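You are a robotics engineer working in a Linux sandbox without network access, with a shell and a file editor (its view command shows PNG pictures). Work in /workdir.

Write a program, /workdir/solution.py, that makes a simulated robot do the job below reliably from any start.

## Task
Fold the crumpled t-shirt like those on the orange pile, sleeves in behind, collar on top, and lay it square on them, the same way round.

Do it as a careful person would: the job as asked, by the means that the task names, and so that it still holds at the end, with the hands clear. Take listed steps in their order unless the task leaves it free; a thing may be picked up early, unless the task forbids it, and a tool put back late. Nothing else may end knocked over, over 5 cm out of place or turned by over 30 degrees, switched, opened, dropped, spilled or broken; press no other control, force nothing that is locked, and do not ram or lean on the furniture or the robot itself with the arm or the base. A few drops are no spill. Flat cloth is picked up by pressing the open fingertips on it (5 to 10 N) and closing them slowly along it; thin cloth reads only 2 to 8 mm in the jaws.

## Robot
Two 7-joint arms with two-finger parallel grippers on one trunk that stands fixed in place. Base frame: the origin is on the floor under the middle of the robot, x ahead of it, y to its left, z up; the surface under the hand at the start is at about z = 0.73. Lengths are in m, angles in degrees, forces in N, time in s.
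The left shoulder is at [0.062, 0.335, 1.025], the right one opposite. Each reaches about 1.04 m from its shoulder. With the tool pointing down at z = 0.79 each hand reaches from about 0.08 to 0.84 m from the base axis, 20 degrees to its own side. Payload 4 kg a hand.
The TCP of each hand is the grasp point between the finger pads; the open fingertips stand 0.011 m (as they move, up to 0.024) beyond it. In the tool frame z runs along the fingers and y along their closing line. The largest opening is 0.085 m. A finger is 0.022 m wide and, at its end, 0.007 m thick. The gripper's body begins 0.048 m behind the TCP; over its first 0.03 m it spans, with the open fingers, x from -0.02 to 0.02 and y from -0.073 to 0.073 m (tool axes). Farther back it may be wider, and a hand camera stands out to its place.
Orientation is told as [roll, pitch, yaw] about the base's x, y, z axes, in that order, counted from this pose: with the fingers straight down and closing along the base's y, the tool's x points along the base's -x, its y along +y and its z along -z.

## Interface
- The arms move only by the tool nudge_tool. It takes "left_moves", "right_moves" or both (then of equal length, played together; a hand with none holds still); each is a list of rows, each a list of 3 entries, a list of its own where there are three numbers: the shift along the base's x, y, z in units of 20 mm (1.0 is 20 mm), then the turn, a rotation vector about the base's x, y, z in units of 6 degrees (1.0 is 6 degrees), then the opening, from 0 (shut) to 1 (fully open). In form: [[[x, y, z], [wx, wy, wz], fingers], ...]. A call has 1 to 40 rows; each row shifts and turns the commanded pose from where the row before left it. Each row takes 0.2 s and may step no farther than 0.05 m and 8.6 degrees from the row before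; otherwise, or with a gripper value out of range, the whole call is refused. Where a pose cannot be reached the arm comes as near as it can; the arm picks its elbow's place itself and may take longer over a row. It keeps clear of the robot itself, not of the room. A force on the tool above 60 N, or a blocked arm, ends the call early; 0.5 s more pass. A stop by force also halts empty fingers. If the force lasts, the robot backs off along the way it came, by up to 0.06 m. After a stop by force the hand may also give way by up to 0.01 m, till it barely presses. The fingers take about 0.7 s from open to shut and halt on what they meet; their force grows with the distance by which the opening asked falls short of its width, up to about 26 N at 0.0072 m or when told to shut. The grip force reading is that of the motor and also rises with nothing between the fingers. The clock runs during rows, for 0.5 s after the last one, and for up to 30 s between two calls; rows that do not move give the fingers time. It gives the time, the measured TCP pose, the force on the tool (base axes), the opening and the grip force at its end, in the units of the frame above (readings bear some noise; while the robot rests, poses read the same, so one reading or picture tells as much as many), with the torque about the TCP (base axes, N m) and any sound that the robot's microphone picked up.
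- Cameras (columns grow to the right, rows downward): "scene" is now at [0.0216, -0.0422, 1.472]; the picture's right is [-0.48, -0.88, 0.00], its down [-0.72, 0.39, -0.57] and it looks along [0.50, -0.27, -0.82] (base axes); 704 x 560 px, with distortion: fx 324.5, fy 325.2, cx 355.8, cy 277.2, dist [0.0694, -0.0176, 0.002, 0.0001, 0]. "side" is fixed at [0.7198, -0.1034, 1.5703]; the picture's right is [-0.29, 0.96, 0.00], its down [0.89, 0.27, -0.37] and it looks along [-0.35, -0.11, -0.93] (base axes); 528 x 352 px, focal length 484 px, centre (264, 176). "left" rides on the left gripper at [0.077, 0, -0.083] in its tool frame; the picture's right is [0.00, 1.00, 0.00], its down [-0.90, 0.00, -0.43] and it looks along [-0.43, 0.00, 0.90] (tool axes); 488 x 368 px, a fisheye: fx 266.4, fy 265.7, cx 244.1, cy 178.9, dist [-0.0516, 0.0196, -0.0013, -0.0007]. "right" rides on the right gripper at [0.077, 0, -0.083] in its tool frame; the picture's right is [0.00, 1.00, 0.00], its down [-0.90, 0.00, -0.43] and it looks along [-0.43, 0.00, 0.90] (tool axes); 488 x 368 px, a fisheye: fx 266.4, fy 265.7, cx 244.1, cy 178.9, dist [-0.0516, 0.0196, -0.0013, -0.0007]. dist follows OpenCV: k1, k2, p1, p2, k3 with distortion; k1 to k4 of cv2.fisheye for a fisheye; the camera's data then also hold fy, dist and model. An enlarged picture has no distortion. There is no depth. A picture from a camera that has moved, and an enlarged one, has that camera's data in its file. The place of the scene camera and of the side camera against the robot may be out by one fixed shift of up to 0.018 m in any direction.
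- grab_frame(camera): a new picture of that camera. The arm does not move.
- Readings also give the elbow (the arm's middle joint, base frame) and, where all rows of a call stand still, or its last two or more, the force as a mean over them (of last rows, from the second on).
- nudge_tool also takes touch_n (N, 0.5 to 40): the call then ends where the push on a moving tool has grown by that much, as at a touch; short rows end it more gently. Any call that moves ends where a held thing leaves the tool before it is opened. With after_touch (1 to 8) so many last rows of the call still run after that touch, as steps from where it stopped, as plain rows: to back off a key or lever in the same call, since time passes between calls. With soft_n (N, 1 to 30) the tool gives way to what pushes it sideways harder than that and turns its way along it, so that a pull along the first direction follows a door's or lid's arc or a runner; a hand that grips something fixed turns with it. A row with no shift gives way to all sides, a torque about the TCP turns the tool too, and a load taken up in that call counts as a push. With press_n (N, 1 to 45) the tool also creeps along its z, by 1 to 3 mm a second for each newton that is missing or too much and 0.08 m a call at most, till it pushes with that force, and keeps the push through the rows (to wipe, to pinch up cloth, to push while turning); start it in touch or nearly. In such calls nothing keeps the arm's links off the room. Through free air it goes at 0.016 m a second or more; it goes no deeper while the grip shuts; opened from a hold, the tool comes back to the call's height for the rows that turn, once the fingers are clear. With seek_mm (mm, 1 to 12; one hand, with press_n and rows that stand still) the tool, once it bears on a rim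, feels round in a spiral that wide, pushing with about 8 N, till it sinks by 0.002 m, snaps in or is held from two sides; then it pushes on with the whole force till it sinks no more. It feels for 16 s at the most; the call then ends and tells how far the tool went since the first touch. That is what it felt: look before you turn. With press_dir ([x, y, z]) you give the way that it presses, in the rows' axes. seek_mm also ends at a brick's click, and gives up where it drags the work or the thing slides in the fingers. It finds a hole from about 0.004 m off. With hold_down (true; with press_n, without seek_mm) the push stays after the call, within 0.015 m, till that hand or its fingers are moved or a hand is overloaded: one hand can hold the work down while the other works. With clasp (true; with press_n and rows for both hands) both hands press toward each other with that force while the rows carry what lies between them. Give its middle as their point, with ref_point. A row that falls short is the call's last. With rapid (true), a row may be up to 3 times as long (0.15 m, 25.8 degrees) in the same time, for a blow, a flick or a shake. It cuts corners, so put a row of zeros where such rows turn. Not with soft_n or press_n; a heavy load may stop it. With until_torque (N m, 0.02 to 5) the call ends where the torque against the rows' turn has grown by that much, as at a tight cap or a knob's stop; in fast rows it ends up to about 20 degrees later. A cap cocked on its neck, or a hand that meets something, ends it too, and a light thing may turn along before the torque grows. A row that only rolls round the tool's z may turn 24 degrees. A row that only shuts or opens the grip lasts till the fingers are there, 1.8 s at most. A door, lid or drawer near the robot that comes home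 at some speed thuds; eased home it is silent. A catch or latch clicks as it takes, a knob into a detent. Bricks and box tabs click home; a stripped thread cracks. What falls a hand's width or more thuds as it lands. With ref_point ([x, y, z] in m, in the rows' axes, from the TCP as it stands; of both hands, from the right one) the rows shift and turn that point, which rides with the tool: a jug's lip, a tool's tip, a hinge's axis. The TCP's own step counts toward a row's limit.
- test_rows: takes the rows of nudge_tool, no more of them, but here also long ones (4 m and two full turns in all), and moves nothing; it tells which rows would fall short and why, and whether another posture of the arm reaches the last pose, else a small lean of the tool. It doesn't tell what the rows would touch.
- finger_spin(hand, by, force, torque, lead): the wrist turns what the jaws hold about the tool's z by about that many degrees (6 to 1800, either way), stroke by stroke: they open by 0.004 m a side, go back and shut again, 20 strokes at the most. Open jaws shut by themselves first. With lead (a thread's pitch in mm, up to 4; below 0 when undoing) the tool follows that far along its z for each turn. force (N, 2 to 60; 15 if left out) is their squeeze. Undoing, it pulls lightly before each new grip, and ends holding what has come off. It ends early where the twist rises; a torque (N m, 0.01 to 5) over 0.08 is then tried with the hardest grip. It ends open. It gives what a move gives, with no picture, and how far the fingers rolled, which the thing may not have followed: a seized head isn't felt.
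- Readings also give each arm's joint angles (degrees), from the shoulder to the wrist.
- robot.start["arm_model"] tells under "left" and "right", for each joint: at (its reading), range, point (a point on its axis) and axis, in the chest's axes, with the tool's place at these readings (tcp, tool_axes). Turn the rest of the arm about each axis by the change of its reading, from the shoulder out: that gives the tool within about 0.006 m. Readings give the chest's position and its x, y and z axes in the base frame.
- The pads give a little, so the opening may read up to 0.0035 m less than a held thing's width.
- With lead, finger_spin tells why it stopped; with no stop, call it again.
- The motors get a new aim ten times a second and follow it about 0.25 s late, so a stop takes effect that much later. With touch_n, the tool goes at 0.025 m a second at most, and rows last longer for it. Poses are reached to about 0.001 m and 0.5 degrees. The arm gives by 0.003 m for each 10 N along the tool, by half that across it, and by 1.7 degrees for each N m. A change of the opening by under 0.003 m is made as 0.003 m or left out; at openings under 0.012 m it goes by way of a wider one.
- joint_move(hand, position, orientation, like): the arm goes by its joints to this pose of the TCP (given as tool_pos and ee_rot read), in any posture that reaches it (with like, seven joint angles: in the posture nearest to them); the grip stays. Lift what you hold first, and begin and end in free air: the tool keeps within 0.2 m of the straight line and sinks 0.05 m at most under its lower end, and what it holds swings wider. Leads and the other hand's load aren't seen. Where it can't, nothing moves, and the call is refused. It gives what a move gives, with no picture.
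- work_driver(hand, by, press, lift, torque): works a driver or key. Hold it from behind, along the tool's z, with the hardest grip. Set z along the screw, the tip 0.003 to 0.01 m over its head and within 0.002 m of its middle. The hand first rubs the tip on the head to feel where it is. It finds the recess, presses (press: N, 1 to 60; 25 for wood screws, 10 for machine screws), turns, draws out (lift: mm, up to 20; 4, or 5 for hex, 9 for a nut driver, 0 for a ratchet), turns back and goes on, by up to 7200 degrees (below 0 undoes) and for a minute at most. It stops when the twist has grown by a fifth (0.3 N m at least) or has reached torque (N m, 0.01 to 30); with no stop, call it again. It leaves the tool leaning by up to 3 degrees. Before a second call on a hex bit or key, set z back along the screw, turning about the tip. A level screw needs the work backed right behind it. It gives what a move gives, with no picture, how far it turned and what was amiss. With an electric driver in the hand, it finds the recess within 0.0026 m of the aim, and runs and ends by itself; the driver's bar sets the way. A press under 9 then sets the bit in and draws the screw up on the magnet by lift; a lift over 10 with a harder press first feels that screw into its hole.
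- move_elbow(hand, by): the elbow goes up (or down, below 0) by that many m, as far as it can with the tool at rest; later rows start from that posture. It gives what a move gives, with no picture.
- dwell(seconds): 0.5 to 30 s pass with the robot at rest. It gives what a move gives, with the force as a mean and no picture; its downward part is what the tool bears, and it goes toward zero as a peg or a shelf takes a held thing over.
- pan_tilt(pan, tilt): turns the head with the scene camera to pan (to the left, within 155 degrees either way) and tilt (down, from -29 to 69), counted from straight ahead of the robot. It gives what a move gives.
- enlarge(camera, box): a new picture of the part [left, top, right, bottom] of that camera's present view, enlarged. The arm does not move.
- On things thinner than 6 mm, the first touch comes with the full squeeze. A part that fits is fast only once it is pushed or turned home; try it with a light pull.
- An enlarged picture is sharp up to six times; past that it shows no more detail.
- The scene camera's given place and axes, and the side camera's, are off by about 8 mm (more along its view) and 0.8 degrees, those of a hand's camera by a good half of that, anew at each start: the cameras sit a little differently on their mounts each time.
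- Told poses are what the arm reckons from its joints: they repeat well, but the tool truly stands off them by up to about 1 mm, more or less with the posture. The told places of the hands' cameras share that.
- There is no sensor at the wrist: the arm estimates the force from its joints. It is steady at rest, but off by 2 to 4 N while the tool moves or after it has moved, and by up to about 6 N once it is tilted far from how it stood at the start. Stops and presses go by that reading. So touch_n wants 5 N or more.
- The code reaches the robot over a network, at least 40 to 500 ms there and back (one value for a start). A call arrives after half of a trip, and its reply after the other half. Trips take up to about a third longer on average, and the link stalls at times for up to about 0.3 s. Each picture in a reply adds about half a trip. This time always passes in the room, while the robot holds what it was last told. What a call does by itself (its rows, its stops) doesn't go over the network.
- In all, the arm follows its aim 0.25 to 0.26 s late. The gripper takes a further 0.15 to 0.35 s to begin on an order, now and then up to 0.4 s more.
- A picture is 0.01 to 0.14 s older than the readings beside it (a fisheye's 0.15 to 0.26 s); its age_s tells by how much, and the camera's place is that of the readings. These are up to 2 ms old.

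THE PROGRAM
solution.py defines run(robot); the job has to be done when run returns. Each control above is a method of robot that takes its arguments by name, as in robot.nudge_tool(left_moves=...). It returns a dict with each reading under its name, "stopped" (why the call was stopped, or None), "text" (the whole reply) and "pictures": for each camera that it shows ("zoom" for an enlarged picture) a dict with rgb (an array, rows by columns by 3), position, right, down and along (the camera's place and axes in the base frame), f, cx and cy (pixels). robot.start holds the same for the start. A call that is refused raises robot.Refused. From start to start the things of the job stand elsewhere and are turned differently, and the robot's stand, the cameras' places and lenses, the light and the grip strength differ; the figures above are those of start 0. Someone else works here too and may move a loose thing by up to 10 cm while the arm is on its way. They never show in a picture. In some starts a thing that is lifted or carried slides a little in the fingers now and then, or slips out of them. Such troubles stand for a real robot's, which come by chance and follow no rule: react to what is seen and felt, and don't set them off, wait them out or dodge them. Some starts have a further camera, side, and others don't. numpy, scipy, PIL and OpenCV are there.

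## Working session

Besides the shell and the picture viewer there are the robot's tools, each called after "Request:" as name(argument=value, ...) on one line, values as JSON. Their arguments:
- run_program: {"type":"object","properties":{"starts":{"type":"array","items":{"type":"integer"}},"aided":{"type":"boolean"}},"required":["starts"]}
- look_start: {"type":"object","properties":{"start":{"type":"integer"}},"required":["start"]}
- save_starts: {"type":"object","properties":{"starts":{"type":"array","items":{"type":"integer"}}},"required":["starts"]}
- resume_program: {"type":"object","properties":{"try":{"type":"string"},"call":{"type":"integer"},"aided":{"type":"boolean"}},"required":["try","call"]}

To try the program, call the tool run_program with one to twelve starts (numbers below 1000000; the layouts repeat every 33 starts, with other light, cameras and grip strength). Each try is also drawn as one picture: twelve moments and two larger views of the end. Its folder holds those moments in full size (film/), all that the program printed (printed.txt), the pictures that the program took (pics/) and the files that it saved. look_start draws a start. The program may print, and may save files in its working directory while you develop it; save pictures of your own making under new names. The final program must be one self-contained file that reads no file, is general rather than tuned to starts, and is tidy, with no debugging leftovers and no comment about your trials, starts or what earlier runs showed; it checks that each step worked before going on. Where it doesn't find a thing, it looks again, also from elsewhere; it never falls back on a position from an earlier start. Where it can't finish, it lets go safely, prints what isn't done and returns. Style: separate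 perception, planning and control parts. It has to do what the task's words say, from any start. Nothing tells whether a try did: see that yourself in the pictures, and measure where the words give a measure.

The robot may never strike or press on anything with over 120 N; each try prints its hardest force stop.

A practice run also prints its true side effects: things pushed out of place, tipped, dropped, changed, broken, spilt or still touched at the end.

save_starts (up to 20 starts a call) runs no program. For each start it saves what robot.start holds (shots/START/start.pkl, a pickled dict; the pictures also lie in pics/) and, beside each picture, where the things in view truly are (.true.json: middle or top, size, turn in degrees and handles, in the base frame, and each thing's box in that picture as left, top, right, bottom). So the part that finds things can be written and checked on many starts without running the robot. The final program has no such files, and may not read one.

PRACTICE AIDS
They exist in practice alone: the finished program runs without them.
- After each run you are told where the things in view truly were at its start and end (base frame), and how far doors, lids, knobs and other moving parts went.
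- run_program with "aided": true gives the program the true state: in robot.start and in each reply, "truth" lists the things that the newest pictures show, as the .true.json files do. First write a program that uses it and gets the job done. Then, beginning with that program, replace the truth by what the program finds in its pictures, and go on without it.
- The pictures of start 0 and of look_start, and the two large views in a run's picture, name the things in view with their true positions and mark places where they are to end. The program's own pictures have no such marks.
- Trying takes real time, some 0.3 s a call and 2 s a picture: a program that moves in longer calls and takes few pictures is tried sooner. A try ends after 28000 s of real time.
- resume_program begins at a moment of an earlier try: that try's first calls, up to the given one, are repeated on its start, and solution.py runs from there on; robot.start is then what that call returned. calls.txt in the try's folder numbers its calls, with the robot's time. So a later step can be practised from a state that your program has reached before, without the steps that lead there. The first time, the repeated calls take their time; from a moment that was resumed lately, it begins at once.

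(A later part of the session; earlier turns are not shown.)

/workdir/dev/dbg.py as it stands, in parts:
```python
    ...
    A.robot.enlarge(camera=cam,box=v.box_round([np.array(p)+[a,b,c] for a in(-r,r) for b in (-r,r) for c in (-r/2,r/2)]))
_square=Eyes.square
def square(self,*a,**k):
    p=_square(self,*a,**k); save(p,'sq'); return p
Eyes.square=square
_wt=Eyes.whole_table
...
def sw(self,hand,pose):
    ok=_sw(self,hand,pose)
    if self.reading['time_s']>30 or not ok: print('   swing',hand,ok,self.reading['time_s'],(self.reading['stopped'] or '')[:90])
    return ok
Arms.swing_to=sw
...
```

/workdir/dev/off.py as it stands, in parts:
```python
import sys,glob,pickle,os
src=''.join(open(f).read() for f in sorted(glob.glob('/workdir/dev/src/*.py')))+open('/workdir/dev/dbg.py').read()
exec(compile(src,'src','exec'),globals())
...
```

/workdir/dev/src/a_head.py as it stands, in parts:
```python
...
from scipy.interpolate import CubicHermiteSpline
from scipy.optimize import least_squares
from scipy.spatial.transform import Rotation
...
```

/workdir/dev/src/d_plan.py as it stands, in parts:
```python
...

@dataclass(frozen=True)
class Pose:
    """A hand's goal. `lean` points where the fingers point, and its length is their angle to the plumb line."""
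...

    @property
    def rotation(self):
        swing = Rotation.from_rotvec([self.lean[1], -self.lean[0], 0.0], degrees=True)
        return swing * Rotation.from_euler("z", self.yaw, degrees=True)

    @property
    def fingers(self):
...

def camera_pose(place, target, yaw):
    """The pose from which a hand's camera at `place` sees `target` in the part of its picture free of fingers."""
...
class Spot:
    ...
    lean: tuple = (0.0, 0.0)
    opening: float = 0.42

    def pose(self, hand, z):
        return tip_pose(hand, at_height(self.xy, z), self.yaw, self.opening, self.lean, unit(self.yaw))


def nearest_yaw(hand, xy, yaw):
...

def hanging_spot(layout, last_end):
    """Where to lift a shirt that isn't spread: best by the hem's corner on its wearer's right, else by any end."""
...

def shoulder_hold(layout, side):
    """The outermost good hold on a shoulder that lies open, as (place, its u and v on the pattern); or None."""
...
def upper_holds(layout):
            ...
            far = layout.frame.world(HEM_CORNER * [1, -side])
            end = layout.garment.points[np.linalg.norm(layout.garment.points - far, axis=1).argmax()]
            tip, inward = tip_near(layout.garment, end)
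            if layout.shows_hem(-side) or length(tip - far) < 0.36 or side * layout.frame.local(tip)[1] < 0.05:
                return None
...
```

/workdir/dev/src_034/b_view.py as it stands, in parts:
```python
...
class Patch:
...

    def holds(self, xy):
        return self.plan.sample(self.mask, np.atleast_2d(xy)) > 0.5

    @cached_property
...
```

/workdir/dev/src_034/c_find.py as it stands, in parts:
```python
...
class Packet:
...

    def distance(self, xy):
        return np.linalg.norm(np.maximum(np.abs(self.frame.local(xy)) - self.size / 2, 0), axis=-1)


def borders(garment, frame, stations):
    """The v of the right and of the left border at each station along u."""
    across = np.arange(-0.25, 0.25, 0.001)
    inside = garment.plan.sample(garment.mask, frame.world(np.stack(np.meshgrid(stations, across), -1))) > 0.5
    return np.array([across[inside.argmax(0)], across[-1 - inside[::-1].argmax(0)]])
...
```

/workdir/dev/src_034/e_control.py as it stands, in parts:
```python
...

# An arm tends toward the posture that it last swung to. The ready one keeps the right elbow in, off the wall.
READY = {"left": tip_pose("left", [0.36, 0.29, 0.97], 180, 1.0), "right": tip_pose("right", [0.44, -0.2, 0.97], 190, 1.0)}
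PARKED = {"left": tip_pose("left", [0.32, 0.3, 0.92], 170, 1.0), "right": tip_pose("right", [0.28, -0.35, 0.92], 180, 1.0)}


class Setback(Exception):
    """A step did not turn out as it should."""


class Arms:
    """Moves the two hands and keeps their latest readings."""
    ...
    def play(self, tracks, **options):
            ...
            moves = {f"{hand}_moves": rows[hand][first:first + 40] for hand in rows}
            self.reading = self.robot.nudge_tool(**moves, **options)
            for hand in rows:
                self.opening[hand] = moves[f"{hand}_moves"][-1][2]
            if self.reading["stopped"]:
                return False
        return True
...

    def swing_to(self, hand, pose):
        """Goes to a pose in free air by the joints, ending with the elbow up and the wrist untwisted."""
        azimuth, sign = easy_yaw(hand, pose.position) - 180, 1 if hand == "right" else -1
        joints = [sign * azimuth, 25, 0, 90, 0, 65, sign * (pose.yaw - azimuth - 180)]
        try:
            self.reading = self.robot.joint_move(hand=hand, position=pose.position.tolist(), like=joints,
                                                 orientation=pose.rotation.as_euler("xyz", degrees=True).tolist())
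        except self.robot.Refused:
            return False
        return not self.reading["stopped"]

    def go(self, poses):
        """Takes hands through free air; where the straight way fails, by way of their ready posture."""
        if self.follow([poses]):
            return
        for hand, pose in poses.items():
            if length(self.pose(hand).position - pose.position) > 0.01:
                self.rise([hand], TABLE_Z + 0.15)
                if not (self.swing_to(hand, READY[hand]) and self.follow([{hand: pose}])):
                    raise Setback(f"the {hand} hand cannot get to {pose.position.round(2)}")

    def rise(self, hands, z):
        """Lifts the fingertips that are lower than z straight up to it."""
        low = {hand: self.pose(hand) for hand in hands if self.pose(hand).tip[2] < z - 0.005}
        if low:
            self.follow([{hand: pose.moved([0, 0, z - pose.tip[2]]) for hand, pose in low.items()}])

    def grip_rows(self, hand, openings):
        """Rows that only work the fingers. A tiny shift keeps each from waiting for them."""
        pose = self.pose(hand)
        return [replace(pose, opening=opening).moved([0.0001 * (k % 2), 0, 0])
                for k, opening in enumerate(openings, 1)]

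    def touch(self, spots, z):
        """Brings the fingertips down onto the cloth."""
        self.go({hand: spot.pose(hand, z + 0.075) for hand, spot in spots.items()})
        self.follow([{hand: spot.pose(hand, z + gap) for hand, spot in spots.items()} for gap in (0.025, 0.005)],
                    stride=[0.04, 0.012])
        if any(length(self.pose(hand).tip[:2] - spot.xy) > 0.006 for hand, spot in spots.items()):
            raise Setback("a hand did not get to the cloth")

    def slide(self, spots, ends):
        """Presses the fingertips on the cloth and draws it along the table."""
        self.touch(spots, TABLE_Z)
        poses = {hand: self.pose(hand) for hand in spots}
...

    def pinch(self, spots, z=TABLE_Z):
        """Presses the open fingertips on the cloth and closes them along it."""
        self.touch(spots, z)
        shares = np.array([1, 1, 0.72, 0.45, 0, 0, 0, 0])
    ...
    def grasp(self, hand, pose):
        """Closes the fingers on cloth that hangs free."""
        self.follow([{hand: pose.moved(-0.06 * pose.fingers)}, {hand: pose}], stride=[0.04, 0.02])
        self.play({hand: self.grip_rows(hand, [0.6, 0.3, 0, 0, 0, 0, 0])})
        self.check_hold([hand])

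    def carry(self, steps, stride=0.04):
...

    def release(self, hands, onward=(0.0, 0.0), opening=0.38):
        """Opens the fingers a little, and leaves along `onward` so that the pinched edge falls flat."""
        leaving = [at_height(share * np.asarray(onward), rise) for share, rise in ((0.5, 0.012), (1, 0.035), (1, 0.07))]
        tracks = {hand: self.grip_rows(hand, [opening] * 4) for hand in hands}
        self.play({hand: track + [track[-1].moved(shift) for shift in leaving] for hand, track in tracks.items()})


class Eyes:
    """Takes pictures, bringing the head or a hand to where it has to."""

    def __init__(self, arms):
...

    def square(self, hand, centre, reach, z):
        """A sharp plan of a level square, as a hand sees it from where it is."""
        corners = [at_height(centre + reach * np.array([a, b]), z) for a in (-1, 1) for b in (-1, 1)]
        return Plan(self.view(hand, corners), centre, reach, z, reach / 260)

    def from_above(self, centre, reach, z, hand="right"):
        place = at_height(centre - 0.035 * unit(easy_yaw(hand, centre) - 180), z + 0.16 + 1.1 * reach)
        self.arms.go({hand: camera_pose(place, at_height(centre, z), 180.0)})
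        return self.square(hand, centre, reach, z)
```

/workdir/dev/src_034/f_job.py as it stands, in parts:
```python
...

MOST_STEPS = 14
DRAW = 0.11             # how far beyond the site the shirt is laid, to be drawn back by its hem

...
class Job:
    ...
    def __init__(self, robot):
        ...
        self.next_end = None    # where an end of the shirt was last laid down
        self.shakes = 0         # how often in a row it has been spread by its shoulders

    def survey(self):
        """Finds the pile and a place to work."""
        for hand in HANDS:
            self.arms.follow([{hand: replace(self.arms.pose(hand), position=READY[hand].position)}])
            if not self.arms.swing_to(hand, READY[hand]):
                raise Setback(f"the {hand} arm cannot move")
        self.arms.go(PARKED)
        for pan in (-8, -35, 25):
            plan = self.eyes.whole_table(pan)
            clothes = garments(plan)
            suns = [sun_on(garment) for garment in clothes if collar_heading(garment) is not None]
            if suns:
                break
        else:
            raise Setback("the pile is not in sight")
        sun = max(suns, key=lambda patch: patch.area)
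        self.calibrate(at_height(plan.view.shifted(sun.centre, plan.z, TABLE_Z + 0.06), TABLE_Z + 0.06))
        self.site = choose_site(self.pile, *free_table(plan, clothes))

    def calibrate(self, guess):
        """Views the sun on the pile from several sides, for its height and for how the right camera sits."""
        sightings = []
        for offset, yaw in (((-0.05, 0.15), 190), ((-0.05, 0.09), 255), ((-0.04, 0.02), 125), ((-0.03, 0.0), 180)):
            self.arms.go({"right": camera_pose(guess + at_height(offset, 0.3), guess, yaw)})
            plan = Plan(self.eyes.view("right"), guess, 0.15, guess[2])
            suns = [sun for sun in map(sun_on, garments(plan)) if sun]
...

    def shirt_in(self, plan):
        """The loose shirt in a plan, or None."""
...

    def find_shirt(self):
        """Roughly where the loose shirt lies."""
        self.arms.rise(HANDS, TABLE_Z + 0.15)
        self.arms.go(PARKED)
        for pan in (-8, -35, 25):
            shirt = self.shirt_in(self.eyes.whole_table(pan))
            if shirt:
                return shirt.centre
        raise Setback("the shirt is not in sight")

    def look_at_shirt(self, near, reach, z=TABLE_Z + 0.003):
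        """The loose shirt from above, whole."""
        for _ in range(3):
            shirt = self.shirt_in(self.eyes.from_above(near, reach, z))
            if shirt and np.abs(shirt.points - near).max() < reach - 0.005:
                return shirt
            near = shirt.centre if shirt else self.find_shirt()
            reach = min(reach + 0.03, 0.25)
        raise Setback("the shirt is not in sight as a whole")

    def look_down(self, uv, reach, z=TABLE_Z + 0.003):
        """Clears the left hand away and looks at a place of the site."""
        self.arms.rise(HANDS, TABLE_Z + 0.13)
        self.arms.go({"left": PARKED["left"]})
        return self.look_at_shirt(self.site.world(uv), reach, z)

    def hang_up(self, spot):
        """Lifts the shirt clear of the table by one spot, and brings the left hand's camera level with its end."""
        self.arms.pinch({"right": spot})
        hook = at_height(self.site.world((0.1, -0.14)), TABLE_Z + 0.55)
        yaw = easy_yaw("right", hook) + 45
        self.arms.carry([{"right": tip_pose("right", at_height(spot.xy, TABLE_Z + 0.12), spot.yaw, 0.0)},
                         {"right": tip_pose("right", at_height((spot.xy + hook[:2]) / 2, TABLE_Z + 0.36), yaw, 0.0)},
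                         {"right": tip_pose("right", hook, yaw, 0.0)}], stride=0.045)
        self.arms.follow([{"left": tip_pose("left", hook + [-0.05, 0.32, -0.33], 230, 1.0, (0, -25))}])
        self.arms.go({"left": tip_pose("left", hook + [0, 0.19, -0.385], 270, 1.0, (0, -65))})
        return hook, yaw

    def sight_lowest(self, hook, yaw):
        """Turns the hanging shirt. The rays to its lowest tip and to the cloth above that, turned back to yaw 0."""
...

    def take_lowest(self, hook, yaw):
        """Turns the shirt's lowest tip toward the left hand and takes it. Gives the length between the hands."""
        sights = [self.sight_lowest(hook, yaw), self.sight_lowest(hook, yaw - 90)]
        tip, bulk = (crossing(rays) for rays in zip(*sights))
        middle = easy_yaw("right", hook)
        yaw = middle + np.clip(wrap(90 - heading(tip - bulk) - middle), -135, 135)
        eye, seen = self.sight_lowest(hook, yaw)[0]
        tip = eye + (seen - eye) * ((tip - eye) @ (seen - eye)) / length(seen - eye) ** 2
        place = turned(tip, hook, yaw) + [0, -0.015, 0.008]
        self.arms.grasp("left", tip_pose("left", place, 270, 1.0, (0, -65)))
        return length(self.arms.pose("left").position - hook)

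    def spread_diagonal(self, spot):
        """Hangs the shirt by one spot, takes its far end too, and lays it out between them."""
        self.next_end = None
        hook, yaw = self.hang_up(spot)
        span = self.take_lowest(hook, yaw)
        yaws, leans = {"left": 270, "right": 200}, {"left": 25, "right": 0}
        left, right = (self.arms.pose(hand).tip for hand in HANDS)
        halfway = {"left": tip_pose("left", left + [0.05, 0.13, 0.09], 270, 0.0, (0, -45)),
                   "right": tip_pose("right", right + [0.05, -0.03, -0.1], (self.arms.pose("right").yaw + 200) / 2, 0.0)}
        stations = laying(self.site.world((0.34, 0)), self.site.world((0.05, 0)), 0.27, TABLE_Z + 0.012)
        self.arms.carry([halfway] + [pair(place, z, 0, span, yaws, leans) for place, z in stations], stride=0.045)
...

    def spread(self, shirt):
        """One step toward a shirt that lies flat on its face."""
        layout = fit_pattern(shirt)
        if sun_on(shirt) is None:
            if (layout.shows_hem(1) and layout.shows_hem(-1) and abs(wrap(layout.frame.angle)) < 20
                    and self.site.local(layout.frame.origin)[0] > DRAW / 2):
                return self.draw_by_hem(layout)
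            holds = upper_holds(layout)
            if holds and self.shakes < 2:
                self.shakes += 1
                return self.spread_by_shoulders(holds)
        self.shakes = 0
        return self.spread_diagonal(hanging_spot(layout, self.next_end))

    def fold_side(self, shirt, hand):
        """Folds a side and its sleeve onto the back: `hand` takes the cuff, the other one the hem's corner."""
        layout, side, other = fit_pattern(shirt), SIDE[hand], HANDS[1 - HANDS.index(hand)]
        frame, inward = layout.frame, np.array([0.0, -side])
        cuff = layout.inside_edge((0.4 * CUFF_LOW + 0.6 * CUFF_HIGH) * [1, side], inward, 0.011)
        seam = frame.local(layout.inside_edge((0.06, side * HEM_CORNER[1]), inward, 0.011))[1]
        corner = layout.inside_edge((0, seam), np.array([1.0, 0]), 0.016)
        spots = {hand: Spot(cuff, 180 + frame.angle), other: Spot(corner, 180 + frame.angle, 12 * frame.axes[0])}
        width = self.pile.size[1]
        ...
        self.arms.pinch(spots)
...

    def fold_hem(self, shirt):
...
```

View /workdir/dev/v/a.png

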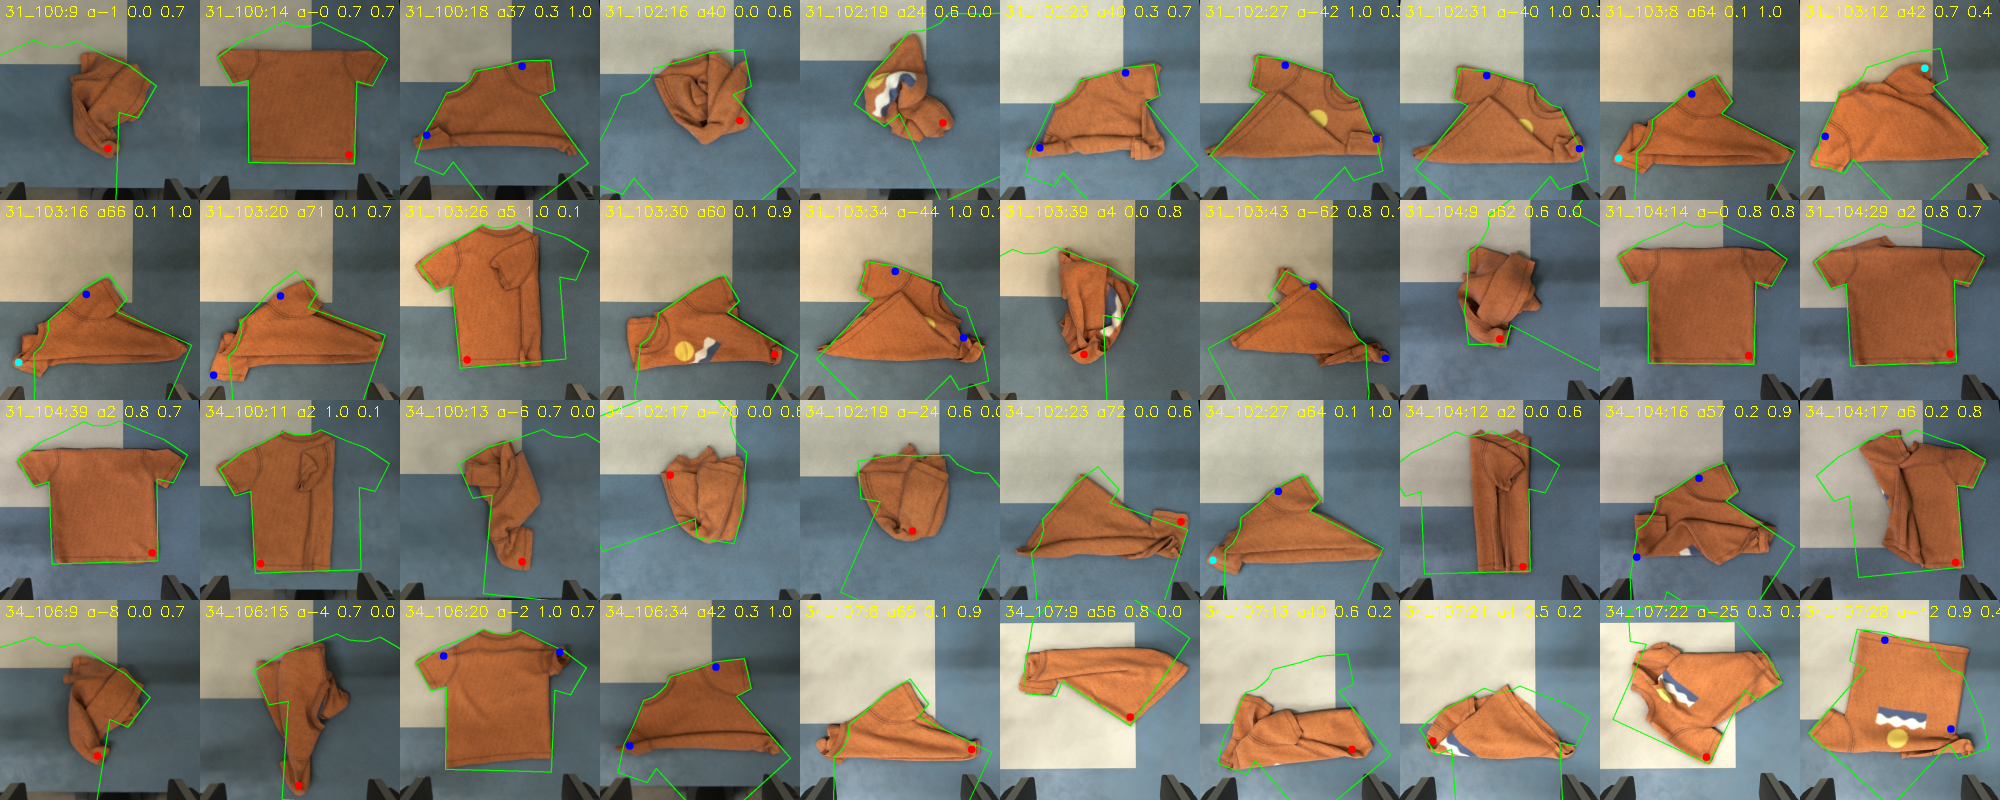

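```bash
cd /workdir
python3 - <<'E'
exec(open('dev/sub.py').read())
sub('a_head.py','import least_squares','import least_squares, lsq_linear')
# ---- perception
sub('c_find.py','''@dataclass(frozen=True)
class Packet:''','''def print_frame(garment):
    """A frame on the sun of the print, with u toward the collar."""
    return Frame(sun_on(garment).centre, collar_heading(garment))


@dataclass(frozen=True)
class Packet:''')
sub('c_find.py','''    def distance(self, xy):
        return np.linalg.norm(np.maximum(np.abs(self.frame.local(xy)) - self.size / 2, 0), axis=-1)
''','''    def distance(self, xy):
        return np.linalg.norm(np.maximum(np.abs(self.frame.local(xy)) - self.size / 2, 0), axis=-1)

    def seen_again(self, garment):
        """Its frame after a move, going by its print on top of a garment or a pile."""
        before, now = print_frame(self.garment), print_frame(garment)
        return Frame(now.world(before.local(self.frame.origin)), wrap(self.frame.angle + now.angle - before.angle))
''')
# ---- planning
sub('d_plan.py','''    opening: float = 0.42

    def pose(self, hand, z):
        return tip_pose(hand, at_height(self.xy, z), self.yaw, self.opening, self.lean, unit(self.yaw))
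''','''    opening: float = 0.42
    z: float = TABLE_Z

    def pose(self, hand, above):
        return tip_pose(hand, at_height(self.xy, self.z + above), self.yaw, self.opening, self.lean, unit(self.yaw))
''')
sub('d_plan.py','''def camera_pose(''','''def shifted(hand, pose, shift):
    """A pose with its fingertips shifted, leaning as far as it must to get there."""
    return tip_pose(hand, pose.tip + shift, pose.yaw, pose.opening, pose.lean)


def camera_pose(''')
between('d_plan.py','def hanging_spot(','def shoulder_hold','''def end_spot(garment, near):
    """A hold on the end of a garment that sticks out toward a place."""
    tip, inward = tip_near(garment, near)
    return Spot(tip + 0.018 * inward, nearest_yaw("right", tip, heading(inward) + 90))


def hanging_spot(layout, last_end):
    """Where to lift a shirt that isn't spread: best by the hem's corner on its wearer's right, else by any end."""
    garment, frame = layout.garment, layout.frame
    side = -1 if sun_on(garment) is None else 1
    corners = [corner for merit, corner in hem_corners(garment) if merit > 2]
    halves = [half for half in (side, -side) if layout.half_shown(half) > 0.85]
    if layout.shows_hem(1) and layout.shows_hem(-1):
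        point, hem, seam = frame.world(HEM_CORNER * [1, side]), -side * frame.axes[1], frame.axes[0]
    elif corners and last_end is None:
        point, (hem, seam) = corners[0].point, corners[0].edges
    elif halves:
        return end_spot(garment, frame.world(HEM_CORNER * [1, halves[0]]))
    else:
        return end_spot(garment, garment.farthest(garment.centre) if last_end is None else last_end)
    return Spot(point + 0.02 * seam + 0.013 * hem, nearest_yaw("right", point, heading(hem)))


''')
sub('d_plan.py','''            end = layout.garment.points[np.linalg.norm(layout.garment.points - far, axis=1).argmax()]
            tip, inward = tip_near(layout.garment, end)
''','''            tip, inward = tip_near(layout.garment, layout.garment.farthest(far))
''')
sub('b_view.py','''    def holds(self, xy):
        return self.plan.sample(self.mask, np.atleast_2d(xy)) > 0.5
''','''    def farthest(self, xy):
        return self.points[np.linalg.norm(self.points - xy, axis=1).argmax()]
''')
open('dev/src/d_plan.py','a').write('''

def corner_errors(frame, pile):
    """The corners of a packet of the pile's size, and how far each is from its place, in the pile's axes."""
    corners = pile.size / 2 * [[1, 1], [1, -1], [-1, 1], [-1, -1]]
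    return corners, pile.frame.local(frame.world(corners)) - corners


def squaring(frame, size, pile):
    """The hold near a packet's border, and the pull, that bring it most nearly square on the pile.
    Pulled outward the packet follows; pulled sideways it turns about an axle beyond its middle."""
    corners, errors = corner_errors(frame, pile)
    rated = []
    for share in ((-1, -1), (-1, 1), (0, -1), (0, 1), (0.6, -1), (0.6, 1)):
        hold = (size / 2 - 0.016) * share
        outward, sideways = Frame(hold, heading(hold)).axes
        axle = -hold * np.sum(size ** 2) / 12 / length(hold) ** 2
        turning = (corners - axle) @ [[0, 1], [-1, 0]] / length(hold - axle)
        fit = lsq_linear(np.c_[np.tile(outward, 4), turning.ravel()], -errors.ravel(), ([0, -0.06], [0.1, 0.06]))
        rated.append((fit.cost, hold, fit.x @ [outward, sideways]))
    _, hold, pull = min(rated, key=lambda entry: entry[0])
    place = frame.world(hold)
    yaw = nearest_yaw("right", place, frame.angle + heading(hold) + 90)
    return Spot(place, yaw, opening=0.4, z=pile.top + 0.004), pull @ pile.frame.axes
''')
# ---- control
between('e_control.py','# An arm tends','class Setback','''READY = {"left": tip_pose("left", [0.36, 0.29, 0.97], 180, 1.0),
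         "right": tip_pose("right", [0.44, -0.2, 0.97], 190, 1.0)}
PARKED = {"left": tip_pose("left", [0.27, 0.38, 0.93], 180, 1.0),
          "right": tip_pose("right", [0.28, -0.33, 0.93], 180, 1.0)}
SWIVEL = {"left": 0, "right": 35}       # of the upper arm, inward: there is little room to the right of the pile
CLEAR_Z = TABLE_Z + 0.14                # fingertips this high pass over the pile and all else on the table


''')
sub('e_control.py','''            self.reading = self.robot.nudge_tool(**moves, **options)
''','''            try:
                self.reading = self.robot.nudge_tool(**moves, **options)
            except self.robot.Refused as refusal:
                raise Setback(f"a move was refused ({refusal})") from None
''')
between('e_control.py','    def swing_to(','    def grip_rows','''    def swing_to(self, hand, pose):
        """Goes to a pose in free air by the joints, ending with the elbow up and in, and the wrist untwisted."""
        azimuth, sign, swivel = easy_yaw(hand, pose.position) - 180, -SIDE[hand], SWIVEL[hand]
        joints = [sign * azimuth + 0.7 * swivel, 25, swivel, 90, -0.4 * swivel, 65,
                  sign * (pose.yaw - azimuth - 180) + 0.4 * swivel]
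        try:
            self.reading = self.robot.joint_move(hand=hand, position=pose.position.tolist(), like=joints,
                                                 orientation=pose.rotation.as_euler("xyz", degrees=True).tolist())
        except self.robot.Refused:
            return False
        return not self.reading["stopped"]

    def tuck_elbow(self, goal):
        """The right elbow drifts outward as the hand moves. Swings it back in, sooner if the goal is by the pile."""
        by_pile = goal.position[0] > 0.4 and goal.position[1] < -0.25
        if self.reading["right_joint angles"][2] < (20 if by_pile else 0):
            self.rise(["right"])
            self.swing_to("right", self.pose("right"))

    def go(self, poses):
        """Takes empty hands through free air; where the straight way fails, by way of their ready posture."""
        if "right" in poses:
            self.tuck_elbow(poses["right"])
        if self.follow([poses]):
            return
        for hand, pose in poses.items():
            if length(self.pose(hand).position - pose.position) > 0.01:
                self.rise([hand])
                if not (self.swing_to(hand, READY[hand]) and self.follow([{hand: pose}])):
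                    raise Setback(f"the {hand} hand cannot get to {pose.position.round(2)}")

    def rise(self, hands):
        """Lifts low fingertips straight up, clear of what is on the table."""
        lifts = {hand: CLEAR_Z - self.pose(hand).tip[2] for hand in hands}
        poses = {hand: shifted(hand, self.pose(hand), [0, 0, lift]) for hand, lift in lifts.items() if lift > 0.01}
        if poses:
            self.follow([poses])

    def park(self, hands=HANDS):
        """Takes hands out of the way of the work and of the head's view."""
        self.rise(HANDS)
        self.go({hand: PARKED[hand] for hand in hands})

''')
between('e_control.py','    def touch(','    def slide','''    def touch(self, spots):
        """Brings the fingertips down onto the cloth."""
        self.go({hand: spot.pose(hand, 0.075) for hand, spot in spots.items()})
        self.follow([{hand: spot.pose(hand, above) for hand, spot in spots.items()} for above in (0.025, 0.005)],
                    stride=[0.04, 0.012])
        if any(length(self.pose(hand).tip[:2] - spot.xy) > 0.006 for hand, spot in spots.items()):
            raise Setback("a hand did not get to the cloth")

''')
sub('e_control.py','self.touch(spots, TABLE_Z)','self.touch(spots)')
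sub('e_control.py','def pinch(self, spots, z=TABLE_Z):','def pinch(self, spots):')
sub('e_control.py','self.touch(spots, z)','self.touch(spots)')
sub('e_control.py','''        self.play({hand: self.grip_rows(hand, [0.6, 0.3, 0, 0, 0, 0, 0])})
        self.check_hold([hand])
''','''        self.play({hand: self.grip_rows(hand, [0.6, 0.3, 0, 0, 0, 0, 0])})
        return self.holding(hand)
''')
sub('e_control.py','"""Closes the fingers on cloth that hangs free."""','"""Closes the fingers on cloth that hangs free. True if they hold some."""')
between('e_control.py','    def release(','class Eyes','''    def release(self, hands, onward=(0.0, 0.0), opening=0.38):
        """Opens the fingers a little, and leaves along `onward` so that the pinched edge falls flat."""
        tracks = {hand: self.grip_rows(hand, [opening] * 4) for hand in hands}
        for hand, track in tracks.items():
            track += [shifted(hand, track[-1], at_height(share * np.asarray(onward), rise))
                      for share, rise in ((0.5, 0.012), (1, 0.035), (1, 0.07))]
        self.follow([dict(zip(tracks, poses)) for poses in zip(*tracks.values())])


''')
sub('e_control.py','''    def square(self, hand, centre, reach, z):
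        """A sharp plan of a level square, as a hand sees it from where it is."""
        corners = [at_height(centre + reach * np.array([a, b]), z) for a in (-1, 1) for b in (-1, 1)]
        return Plan(self.view(hand, corners), centre, reach, z, reach / 260)

    def from_above(self, centre, reach, z, hand="right"):
        place = at_height(centre - 0.035 * unit(easy_yaw(hand, centre) - 180), z + 0.16 + 1.1 * reach)
        self.arms.go({hand: camera_pose(place, at_height(centre, z), 180.0)})
        return self.square(hand, centre, reach, z)
''','''    def from_above(self, centre, reach, z):
        """A sharp plan of a level square, as the right hand sees it from straight above."""
        place = at_height(centre - 0.035 * unit(easy_yaw("right", centre) - 180), z + 0.16 + 1.1 * reach)
        self.arms.go({"right": camera_pose(place, at_height(centre, z), 180.0)})
        corners = [at_height(centre + reach * np.array([a, b]), z) for a in (-1, 1) for b in (-1, 1)]
        return Plan(self.view("right", corners), centre, reach, z, reach / 260)

    def sun_from(self, guess, offset, yaw):
        """The sun of a print that is about at `guess`, as the right hand sees it from aside; or None."""
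        self.arms.go({"right": camera_pose(guess + at_height(offset, 0.3), guess, yaw)})
        suns = [sun for sun in map(sun_on, garments(Plan(self.view("right"), guess, 0.15, guess[2]))) if sun]
        return min(suns, key=lambda sun: length(sun.centre - guess[:2]), default=None)

    def calibrate(self, guess):
        """Views a print's sun from several sides, to learn how the right camera sits. Gives the sun's place."""
        stands = ((-0.05, 0.15), 190), ((-0.05, 0.09), 255), ((-0.04, 0.02), 125), ((-0.03, 0.0), 180)
        suns = [sun for sun in (self.sun_from(guess, *stand) for stand in stands) if sun]
        if len(suns) < 3:
            raise Setback("the pile's print is not in sight")
        sightings = [(sun.plan.view.picture, sun.plan.view.project(sun.ray[1])) for sun in suns]
        place, mount, misfit = locate_and_calibrate(sightings, guess)
        if misfit > 1.5:
            raise Setback("the views of the pile disagree")
        self.mounts["right"] = mount
        return place

    def printed_garment(self, near, z):
        """The garment or pile near a place that shows a print, from straight above."""
        for _ in range(2):
            found = [patch for patch in garments(self.from_above(near, 0.15, z)) if collar_heading(patch) is not None]
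            if not found:
                raise Setback("no print shows on the pile")
            garment = min(found, key=lambda patch: length(patch.centre - near))
            if length(garment.centre - near) < 0.035:
                break
            near = garment.centre
        return garment

    def height_of_print(self, garment):
        """The height of a garment's print, from a second view."""
        first = sun_on(garment)
        second = self.sun_from(first.ray[1], (-0.05, 0.15), 190)
        if second is None:
            raise Setback("no print shows on the pile")
        return crossing([first.ray, second.ray])[2]
''')
sub('b_view.py','''    def farthest(self, xy):''','''    @property
    def ray(self):
        """The line of sight to its centre, as two points."""
        return np.array([self.plan.view.position, self.plan.in_space(self.centre)])

    def farthest(self, xy):''')
# ---- job
sub('f_job.py','MOST_STEPS = 14','MOST_STEPS = 45')
sub('f_job.py','''        self.shakes = 0         # how often in a row it has been spread by its shoulders
''','''        self.shakes = 0         # how often in a row it has been spread by its shoulders
        self.hangs = 0          # how often in a row it has been spread by a diagonal
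''')
between('f_job.py','    def survey(','    def shirt_in','''    def survey(self):
        """Finds the pile and a place to work."""
        for hand in HANDS:
            self.arms.follow([{hand: replace(self.arms.pose(hand), position=READY[hand].position)}])
            if not self.arms.swing_to(hand, READY[hand]):
                raise Setback(f"the {hand} arm cannot move")
        self.arms.park()
        for pan in PANS:
            plan = self.eyes.whole_table(pan)
            clothes = garments(plan)
            suns = [sun_on(garment) for garment in clothes if collar_heading(garment) is not None]
            if suns:
                break
        else:
            raise Setback("the pile is not in sight")
        sun, z = max(suns, key=lambda patch: patch.area), TABLE_Z + 0.06
        sun = self.eyes.calibrate(at_height(plan.view.shifted(sun.centre, plan.z, z), z))
        self.measure_pile(sun[:2], sun[2])
        self.site = choose_site(self.pile, *free_table(plan, clothes))

    def measure_pile(self, near, top):
        garment = self.eyes.printed_garment(near, top - 0.008)
        self.pile = packet_of(garment, collar_heading(garment), top)

''')
sub('f_job.py','DRAW = 0.11 ','PANS = (-8, -35, 25)    # where the head looks for things, in this order\nDRAW = 0.11 ')
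between('f_job.py','    def find_shirt(','    def hang_up','''    def find_shirt(self):
        """Roughly where the loose shirt lies on the table, or None."""
        self.arms.park()
        shirts = (self.shirt_in(self.eyes.whole_table(pan)) for pan in PANS)
        return next((shirt.centre for shirt in shirts if shirt), None)

    def look_at_shirt(self, near, reach, z=TABLE_Z + 0.003):
        """The loose shirt from above, whole."""
        for _ in range(3):
            shirt = self.shirt_in(self.eyes.from_above(near, reach, z))
            if shirt is None:
                break
            if np.abs(shirt.points - near).max() < reach - 0.005:
                return shirt
            near, reach = (shirt.points.min(0) + shirt.points.max(0)) / 2, min(reach + 0.04, 0.25)
        raise Setback("the shirt is not in sight as a whole")

    def look_down(self, uv, reach, z=TABLE_Z + 0.003):
        """Clears the left hand away and looks at a place of the site."""
        self.arms.park(["left"])
        return self.look_at_shirt(self.site.world(uv), reach, z)

    def look_anew(self):
        """Searches for the loose shirt. If it lies on the pile or against it, takes it away from there."""
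        near = self.find_shirt()
        if near is None:
            return self.spread_diagonal(Spot(self.pile.frame.origin, 180, z=self.pile.top + 0.004))
        shirt = self.look_at_shirt(near, 0.16)
        if self.pile.distance(shirt.points).min() < 0.03:
            return self.spread_diagonal(end_spot(shirt, shirt.farthest(self.pile.corner(0, -1))))
        return shirt

''')
between('f_job.py','    def hang_up(','    def sight_lowest','''    def hang_up(self, spot):
        """Lifts the shirt clear of the table by one spot. Gives the place and the yaw of the hand."""
        self.arms.pinch({"right": spot})
        hook = at_height(self.site.world((0.1, -0.14)), TABLE_Z + 0.55)
        yaw = easy_yaw("right", hook) + 45
        self.arms.carry([{"right": tip_pose("right", at_height(spot.xy, spot.z + 0.12), spot.yaw, 0.0)},
                         {"right": tip_pose("right", at_height((spot.xy + hook[:2]) / 2, spot.z + 0.36), yaw, 0.0)},
                         {"right": tip_pose("right", hook, yaw, 0.0)}], stride=0.045)
        return hook, yaw

''')
between('f_job.py','    def take_lowest(','    def spread_diagonal','''    def take_lowest(self, hook, yaw):
        """Turns the shirt's lowest tip toward the left hand and takes it. Gives the length between the hands."""
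        self.arms.follow([{"left": tip_pose("left", hook + [-0.05, 0.32, -0.33], 230, 1.0, (0, -25))}])
        middle = easy_yaw("right", hook)
        for deeper in (0.0, 0.01):
            self.arms.go({"left": tip_pose("left", hook + [0, 0.19, -0.385], 270, 1.0, (0, -65))})
            sights = [self.sight_lowest(hook, yaw), self.sight_lowest(hook, yaw - np.copysign(90, yaw - middle))]
            tip, bulk = (crossing(rays) for rays in zip(*sights))
            yaw = middle + np.clip(wrap(90 - heading(tip - bulk) - middle), -135, 135)
            eye, seen = self.sight_lowest(hook, yaw)[0]
            tip = eye + (seen - eye) * ((tip - eye) @ (seen - eye)) / length(seen - eye) ** 2
            place = turned(tip, hook, yaw) + [0, -0.015 - deeper, 0.008 + deeper]
            if self.arms.grasp("left", tip_pose("left", place, 270, 1.0, (0, -65))):
                return length(self.arms.pose("left").position - hook)
        raise Setback("the left hand misses the shirt's lowest tip")

''')
sub('f_job.py','''        halfway = {"left": tip_pose("left", left + [0.05, 0.13, 0.09], 270, 0.0, (0, -45)),
                   "right": tip_pose("right", right + [0.05, -0.03, -0.1], (self.arms.pose("right").yaw + 200) / 2, 0.0)}
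''','''        yaw = (self.arms.pose("right").yaw + yaws["right"]) / 2
        halfway = {"left": tip_pose("left", left + [0.05, 0.13, 0.09], yaws["left"], 0.0, (0, -45)),
                   "right": tip_pose("right", right + [0.05, -0.03, -0.1], yaw, 0.0)}
''')
between('f_job.py','    def spread(self','    def fold_hem','''    def spread(self, shirt):
        """One step toward a shirt that lies flat on its face."""
        layout, face_up = fit_pattern(shirt), sun_on(shirt) is not None
        if (not face_up and layout.shows_hem(1) and layout.shows_hem(-1) and abs(wrap(layout.frame.angle)) < 20
                and self.site.local(layout.frame.origin)[0] > DRAW / 2):
            return self.draw_by_hem(layout)
        holds = None if face_up and layout.half_shown(1) > 0.85 else upper_holds(layout)
        if holds and self.shakes < (1 if face_up else 2):
            self.shakes, self.hangs = self.shakes + 1, 0
            return self.spread_by_shoulders(holds)
        self.shakes, self.hangs = 0, self.hangs + 1
        spot = hanging_spot(layout, self.next_end)
        if self.hangs % 3 == 0:
            spot = end_spot(shirt, shirt.farthest(spot.xy))
        return self.spread_diagonal(spot)

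    def fold_side(self, shirt, hand):
        """Folds a side and its sleeve onto the back: `hand` takes the cuff, the other one the hem's corner.
        The second crease makes up for the first. The hands stop short by what the pinches have gathered."""
        layout, side, other = fit_pattern(shirt), SIDE[hand], HANDS[1 - HANDS.index(hand)]
        frame, inward = layout.frame, np.array([0.0, -side])
        cuff = layout.inside_edge(CUFF_MIDDLE * [1, side], inward, 0.011)
        seam = frame.local(layout.inside_edge((0.06, side * HEM_CORNER[1]), inward, 0.011))[1]
        corner = layout.inside_edge((0, seam), np.array([1.0, 0]), 0.016)
        spots = {hand: Spot(cuff, 180 + frame.angle), other: Spot(corner, 180 + frame.angle, 12 * frame.axes[0])}
        creases = (self.pile.size[1] - np.array([0.004, 0.018])) / 2
        if hand == "left":
            creases += np.clip(creases + borders(shirt, frame, [0.25, 0.05])[0], -0.01, 0.01)
        travel = {hand: 2 * (side * frame.local(cuff)[1] - creases[0]) - 0.037,
                  other: 2 * (HEM_CORNER[1] - creases[1]) - 0.05}
        ends = {name: spot.xy + travel[name] * inward @ frame.axes for name, spot in spots.items()}
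        self.arms.pinch(spots)
        self.arms.carry(folding(spots, ends, TABLE_Z + 0.02), stride=0.03)
        self.arms.release(HANDS, 0.02 * inward @ frame.axes, 0.45)
        return self.look_down((0.17, 0), 0.24)

''')
between('f_job.py','    def stack(self',None,'''    def tow(self, packet):
        """Tows the packet round by a corner of its fold and up onto the pile."""
        place = Layout(packet.garment, packet.frame).inside_edge(-packet.size / 2, unit(45), 0.018)
        way = wrap(packet.frame.angle - 135)
        stations = towing(place, way, self.pile.frame.world(packet.frame.local(place) + 0.006),
                          self.pile.frame.angle - 133)
        self.arms.pinch({"right": Spot(place, way + 270, opening=0.45)})
        steps = []
        for xy, way in stations[1:]:
            z = np.interp(self.pile.distance(xy), [0, 0.1], [self.pile.top + 0.064, TABLE_Z + 0.018])
            z = min(z, self.pile.top + 0.04 + 0.4 * length(xy - stations[-1][0]))
            steps.append({"right": tip_pose("right", at_height(xy, z), way + 270, 0.0)})
        self.arms.follow(steps, stride=0.03)
        self.arms.release(["right"], opening=0.55)

    def pull(self, spot, shift):
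        """Pinches the packet on the pile and draws it a little way."""
        self.arms.pinch({"right": spot})
        poses = [tip_pose("right", at_height(spot.xy + share * shift, spot.z + 0.02), spot.yaw, 0.0)
                 for share in (0.2, 1)]
        self.arms.follow([{"right": pose} for pose in poses], stride=0.012)
        self.arms.release(["right"], opening=0.5)

    def stack(self, shirt):
        """Lays the packet on the pile, and pulls it straight until it lies square."""
        packet = packet_of(shirt, collar_heading(shirt), TABLE_Z)
        self.measure_pile(self.pile.frame.origin, self.pile.top)
        self.tow(packet)
        for allowed in (0.013, 0.015, 0.017, 0.02):
            stack = self.eyes.printed_garment(self.pile.frame.origin, self.pile.top + 0.012)
            frame = packet.seen_again(stack)
            error = np.abs(corner_errors(frame, self.pile)[1]).max()
            if error < allowed:
                break
            if error > 0.09 or allowed == 0.02:
                raise Setback("the shirt will not lie square on the pile")
            self.pull(*squaring(frame, packet.size, self.pile))
        if self.pile.distance(stack.points).max() > 0.025:
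            raise Setback("a part of the shirt sticks out from the pile")
        if not 0.004 < self.eyes.height_of_print(stack) - self.pile.top < 0.04:
            raise Setback("the shirt does not lie flat on the pile")

    def is_ready_for(self, stage, shirt):
        """Whether the shirt lies as it has to for a stage of the work."""
        width, face_up = self.pile.size[1], collar_heading(shirt)
        if stage == Stage.SPREAD:
            return True
        if (face_up is not None) != (stage == Stage.STACK):
            return False
        if stage in (Stage.RIGHT_SIDE, Stage.LEFT_SIDE):
            layout = fit_pattern(shirt)
            placed = abs(wrap(layout.frame.angle)) < 15 and length(layout.frame.origin - self.site.origin) < DRAW / 2
            right = layout.is_flat(-1) if stage == Stage.RIGHT_SIDE else layout.is_folded(-1, width / 2 - 0.005)
            return placed and right and layout.is_flat(1)
        packet = packet_of(shirt, face_up or self.site.angle, TABLE_Z)
        size = np.array([0.35 if stage == Stage.HEM else self.pile.size[0] + 0.008, width - 0.002])
        return bool(np.all(np.abs(packet.size - size) < 0.024)) and packet.bulge < 0.015

    def let_go(self):
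        """Frees the hands without dropping the shirt: what hangs is laid down on the site first."""
        shut = [hand for hand in HANDS if self.arms.opening[hand] == 0]
        carriers = [hand for hand in shut if self.arms.holding(hand) and self.arms.pose(hand).tip[2] > TABLE_Z + 0.05]
        carrier = carriers[-1] if carriers else None
        if others := [hand for hand in shut if hand != carrier]:
            self.arms.release(others)
        if carrier:
            self.arms.park([hand for hand in HANDS if hand != carrier])
            stations = laying(self.site.world((0.3, 0)), self.site.world((0.05, 0)),
                              self.arms.pose(carrier).tip[2] - TABLE_Z, TABLE_Z + 0.03)
            self.arms.follow([{carrier: tip_pose(carrier, at_height(xy, z), 180, 0.0)} for xy, z in stations[1:]])
            self.next_end = self.arms.pose(carrier).tip[:2]
            self.arms.release([carrier])

    def work(self):
        """Goes through the stages. One that miscarries is done again, or the shirt is spread out anew.
        True once the shirt has been seen to lie square on the pile."""
        steps = {Stage.SPREAD: self.spread, Stage.RIGHT_SIDE: lambda shirt: self.fold_side(shirt, "right"),
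                 Stage.LEFT_SIDE: lambda shirt: self.fold_side(shirt, "left"), Stage.HEM: self.fold_hem,
                 Stage.TURN_OVER: self.turn_over, Stage.STACK: self.stack}
        stage, shirt = Stage.SPREAD, None
        for _ in range(MOST_STEPS):
            try:
                self.let_go()
                if self.site is None:
                    self.survey()
                shirt = shirt or self.look_anew()
                stage = next(candidate for candidate in (min(stage + 1, Stage.STACK), stage, Stage.SPREAD)
                             if self.is_ready_for(candidate, shirt))
                shirt = steps[stage](shirt)
                if stage == Stage.STACK:
                    return True
            except Setback as reason:
                print(f"Trying again, as {reason}.")
                shirt = None
        return False

    def leave(self):
        """Ends with the hands empty and clear of everything."""
        try:
            self.let_go()
            self.arms.park()
        except Setback as reason:
            print(f"The hands are not parked, as {reason}.")
''')
E
cat > dev/g_run.py <<'E'


def run(robot):
    job = Job(robot)
    done = job.work()
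    job.leave()
    print("The shirt lies folded on the pile." if done else "Not done: the shirt does not lie folded on the pile.")
E
python3 - <<'E'
s=open('/workdir/dev/dbg.py').read()
s=s.replace('''_square=Eyes.square
def square(self,*a,**k):
    p=_square(self,*a,**k); save(p,'sq'); return p
Eyes.square=square''','''_square=Eyes.from_above
def square(self,*a,**k):
    p=_square(self,*a,**k); save(p,'sq'); return p
Eyes.from_above=square''')
s=s.replace('''    if self.reading['time_s']>30 or not ok: print('   swing',hand,ok,self.reading['time_s'],(self.reading['stopped'] or '')[:90])
''','''    with open('log.txt','a') as f: f.write(f"{self.reading['time_s']} swing {hand} {ok} L {q(self,'left')} R {q(self)}\\n")
    if not ok: print('   swing',hand,ok,self.reading['time_s'],(self.reading['stopped'] or '')[:90])
''')
open('/workdir/dev/dbg.py','w').write(s)
E
cat > dev/e6.py <<'E'
def trace(name):
    f=getattr(Job,name)
    def g(self,*a,**k):
        n=NS[0]; extra=''
        if name in('fold_hem','turn_over','stack'):
            p=packet_of(a[0],collar_heading(a[0]) or 0,0.74); extra=f'{p.frame.angle:.0f} {(p.size*1000).round().astype(int)} b{p.bulge*1000:.0f}'
        print(f"{name.split('_')[-1]} o{n} t={self.arms.reading['time_s']:.0f} {extra}",flush=True); return f(self,*a,**k)
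    setattr(Job,name,g)
for n in ('spread_diagonal','spread_by_shoulders','draw_by_hem','fold_side','fold_hem','turn_over','stack'): trace(n)
_tl=Job.take_lowest
def tl(self,*a):
    s=_tl(self,*a); side(self.arms,self.arms.pose('left').tip+[0,0,0.08],0.2); return s
Job.take_lowest=tl
_gr=Arms.grasp
def gr(self,*a):
    ok=_gr(self,*a)
    if not ok: print('   missed')
    return ok
Arms.grasp=gr
G={}
_tow=Job.tow
def tow(self,p): G['p']=p; G['J']=self; return _tow(self,p)
Job.tow=tow
_sa=Packet.seen_again
def sa(self,g):
    f=_sa(self,g); P=G['J'].pile
    print(f"   o{NS[0]} off {(P.frame.local(f.origin)*1000).round().astype(int)} {wrap(f.angle-P.frame.angle):.1f} over {P.distance(g.points).max()*1000:.0f}"); G['f']=f; return f
Packet.seen_again=sa
_pull=Job.pull
def pull(self,spot,shift):
    f=G['f']; print('   pull',(f.local(spot.xy)*1000).round().astype(int),(shift@f.axes.T*1000).round().astype(int)); return _pull(self,spot,shift)
Job.pull=pull
_hp=Eyes.height_of_print
def hp(self,g):
    z=_hp(self,g); print(f"   height {z:.3f} pile {G['J'].pile.top:.3f}"); return z
Eyes.height_of_print=hp
MOST_STEPS=22
E
cat > dev/e7.py <<'E'
def run(robot):
    J=Job(robot); done=J.work(); print('DONE' if done else 'GAVE UP',J.arms.reading['time_s'])
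    if done:
        rng=np.random.default_rng(int(J.arms.reading['time_s']*10)); P=J.pile; p=G['p']
        goal=replace(P,frame=Frame(P.frame.world([0,rng.choice([-0.014,0.014])]),P.frame.angle+rng.choice([-9,9])))
        try:
            for target in (goal,P):
                J.pull(*squaring(G['f'],p.size,target)); p.seen_again(J.eyes.printed_garment(P.frame.origin,P.top+0.012))
        except Setback as e: print(e)
    J.leave()
E
sh dev/mk.sh dev/e6.py dev/e7.py; python3 -m pyflakes solution.py 2>&1 | head; python3 - <<'E'
exec(open('/workdir/solution.py').read())
sys=__import__('sys')
def load(f):
    d=pickle.load(open(f,'rb')); v=View(d['picture']); v.position=d['position']; v.axes=d.get('axes',v.axes)
    return Plan(v,d['centre'],d['reach'],d['z'],d['cell'],d.get('plane'))
for s in (103,108,109):
    g=[max(garments(load(f'runs/034_start{s}/o_{n}sq.pkl')),key=lambda g:g.area) for n in (14,15,16)]
    p=packet_of(g[0],collar_heading(g[0]),0.73); P=packet_of(g[1],collar_heading(g[1]),0.786)
    class JJ: pile=P
    G['J']=JJ; f=p.seen_again(g[2]); print(np.abs(corner_errors(f,P)[1]).max()); sp,sh=squaring(f,p.size,P); print(f.local(sp.xy).round(3),round(sp.yaw),sh.round(3))
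E
```

```text
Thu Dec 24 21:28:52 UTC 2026
python3.13: No module named pyflakes
   o0 off [-6 -8] 1.5 over 15
0.0105685806818374
[0.044 0.065] 146 [0.009 0.007]
   o0 off [-4 -5] -0.6 over 6
0.005588508600369413
[0.041 0.057] 142 [0.003 0.005]
   o0 off [ -2 -21] -12.3 over 36
0.041175030354884144
[0.045 0.065] 131 [-0.012  0.032]
```

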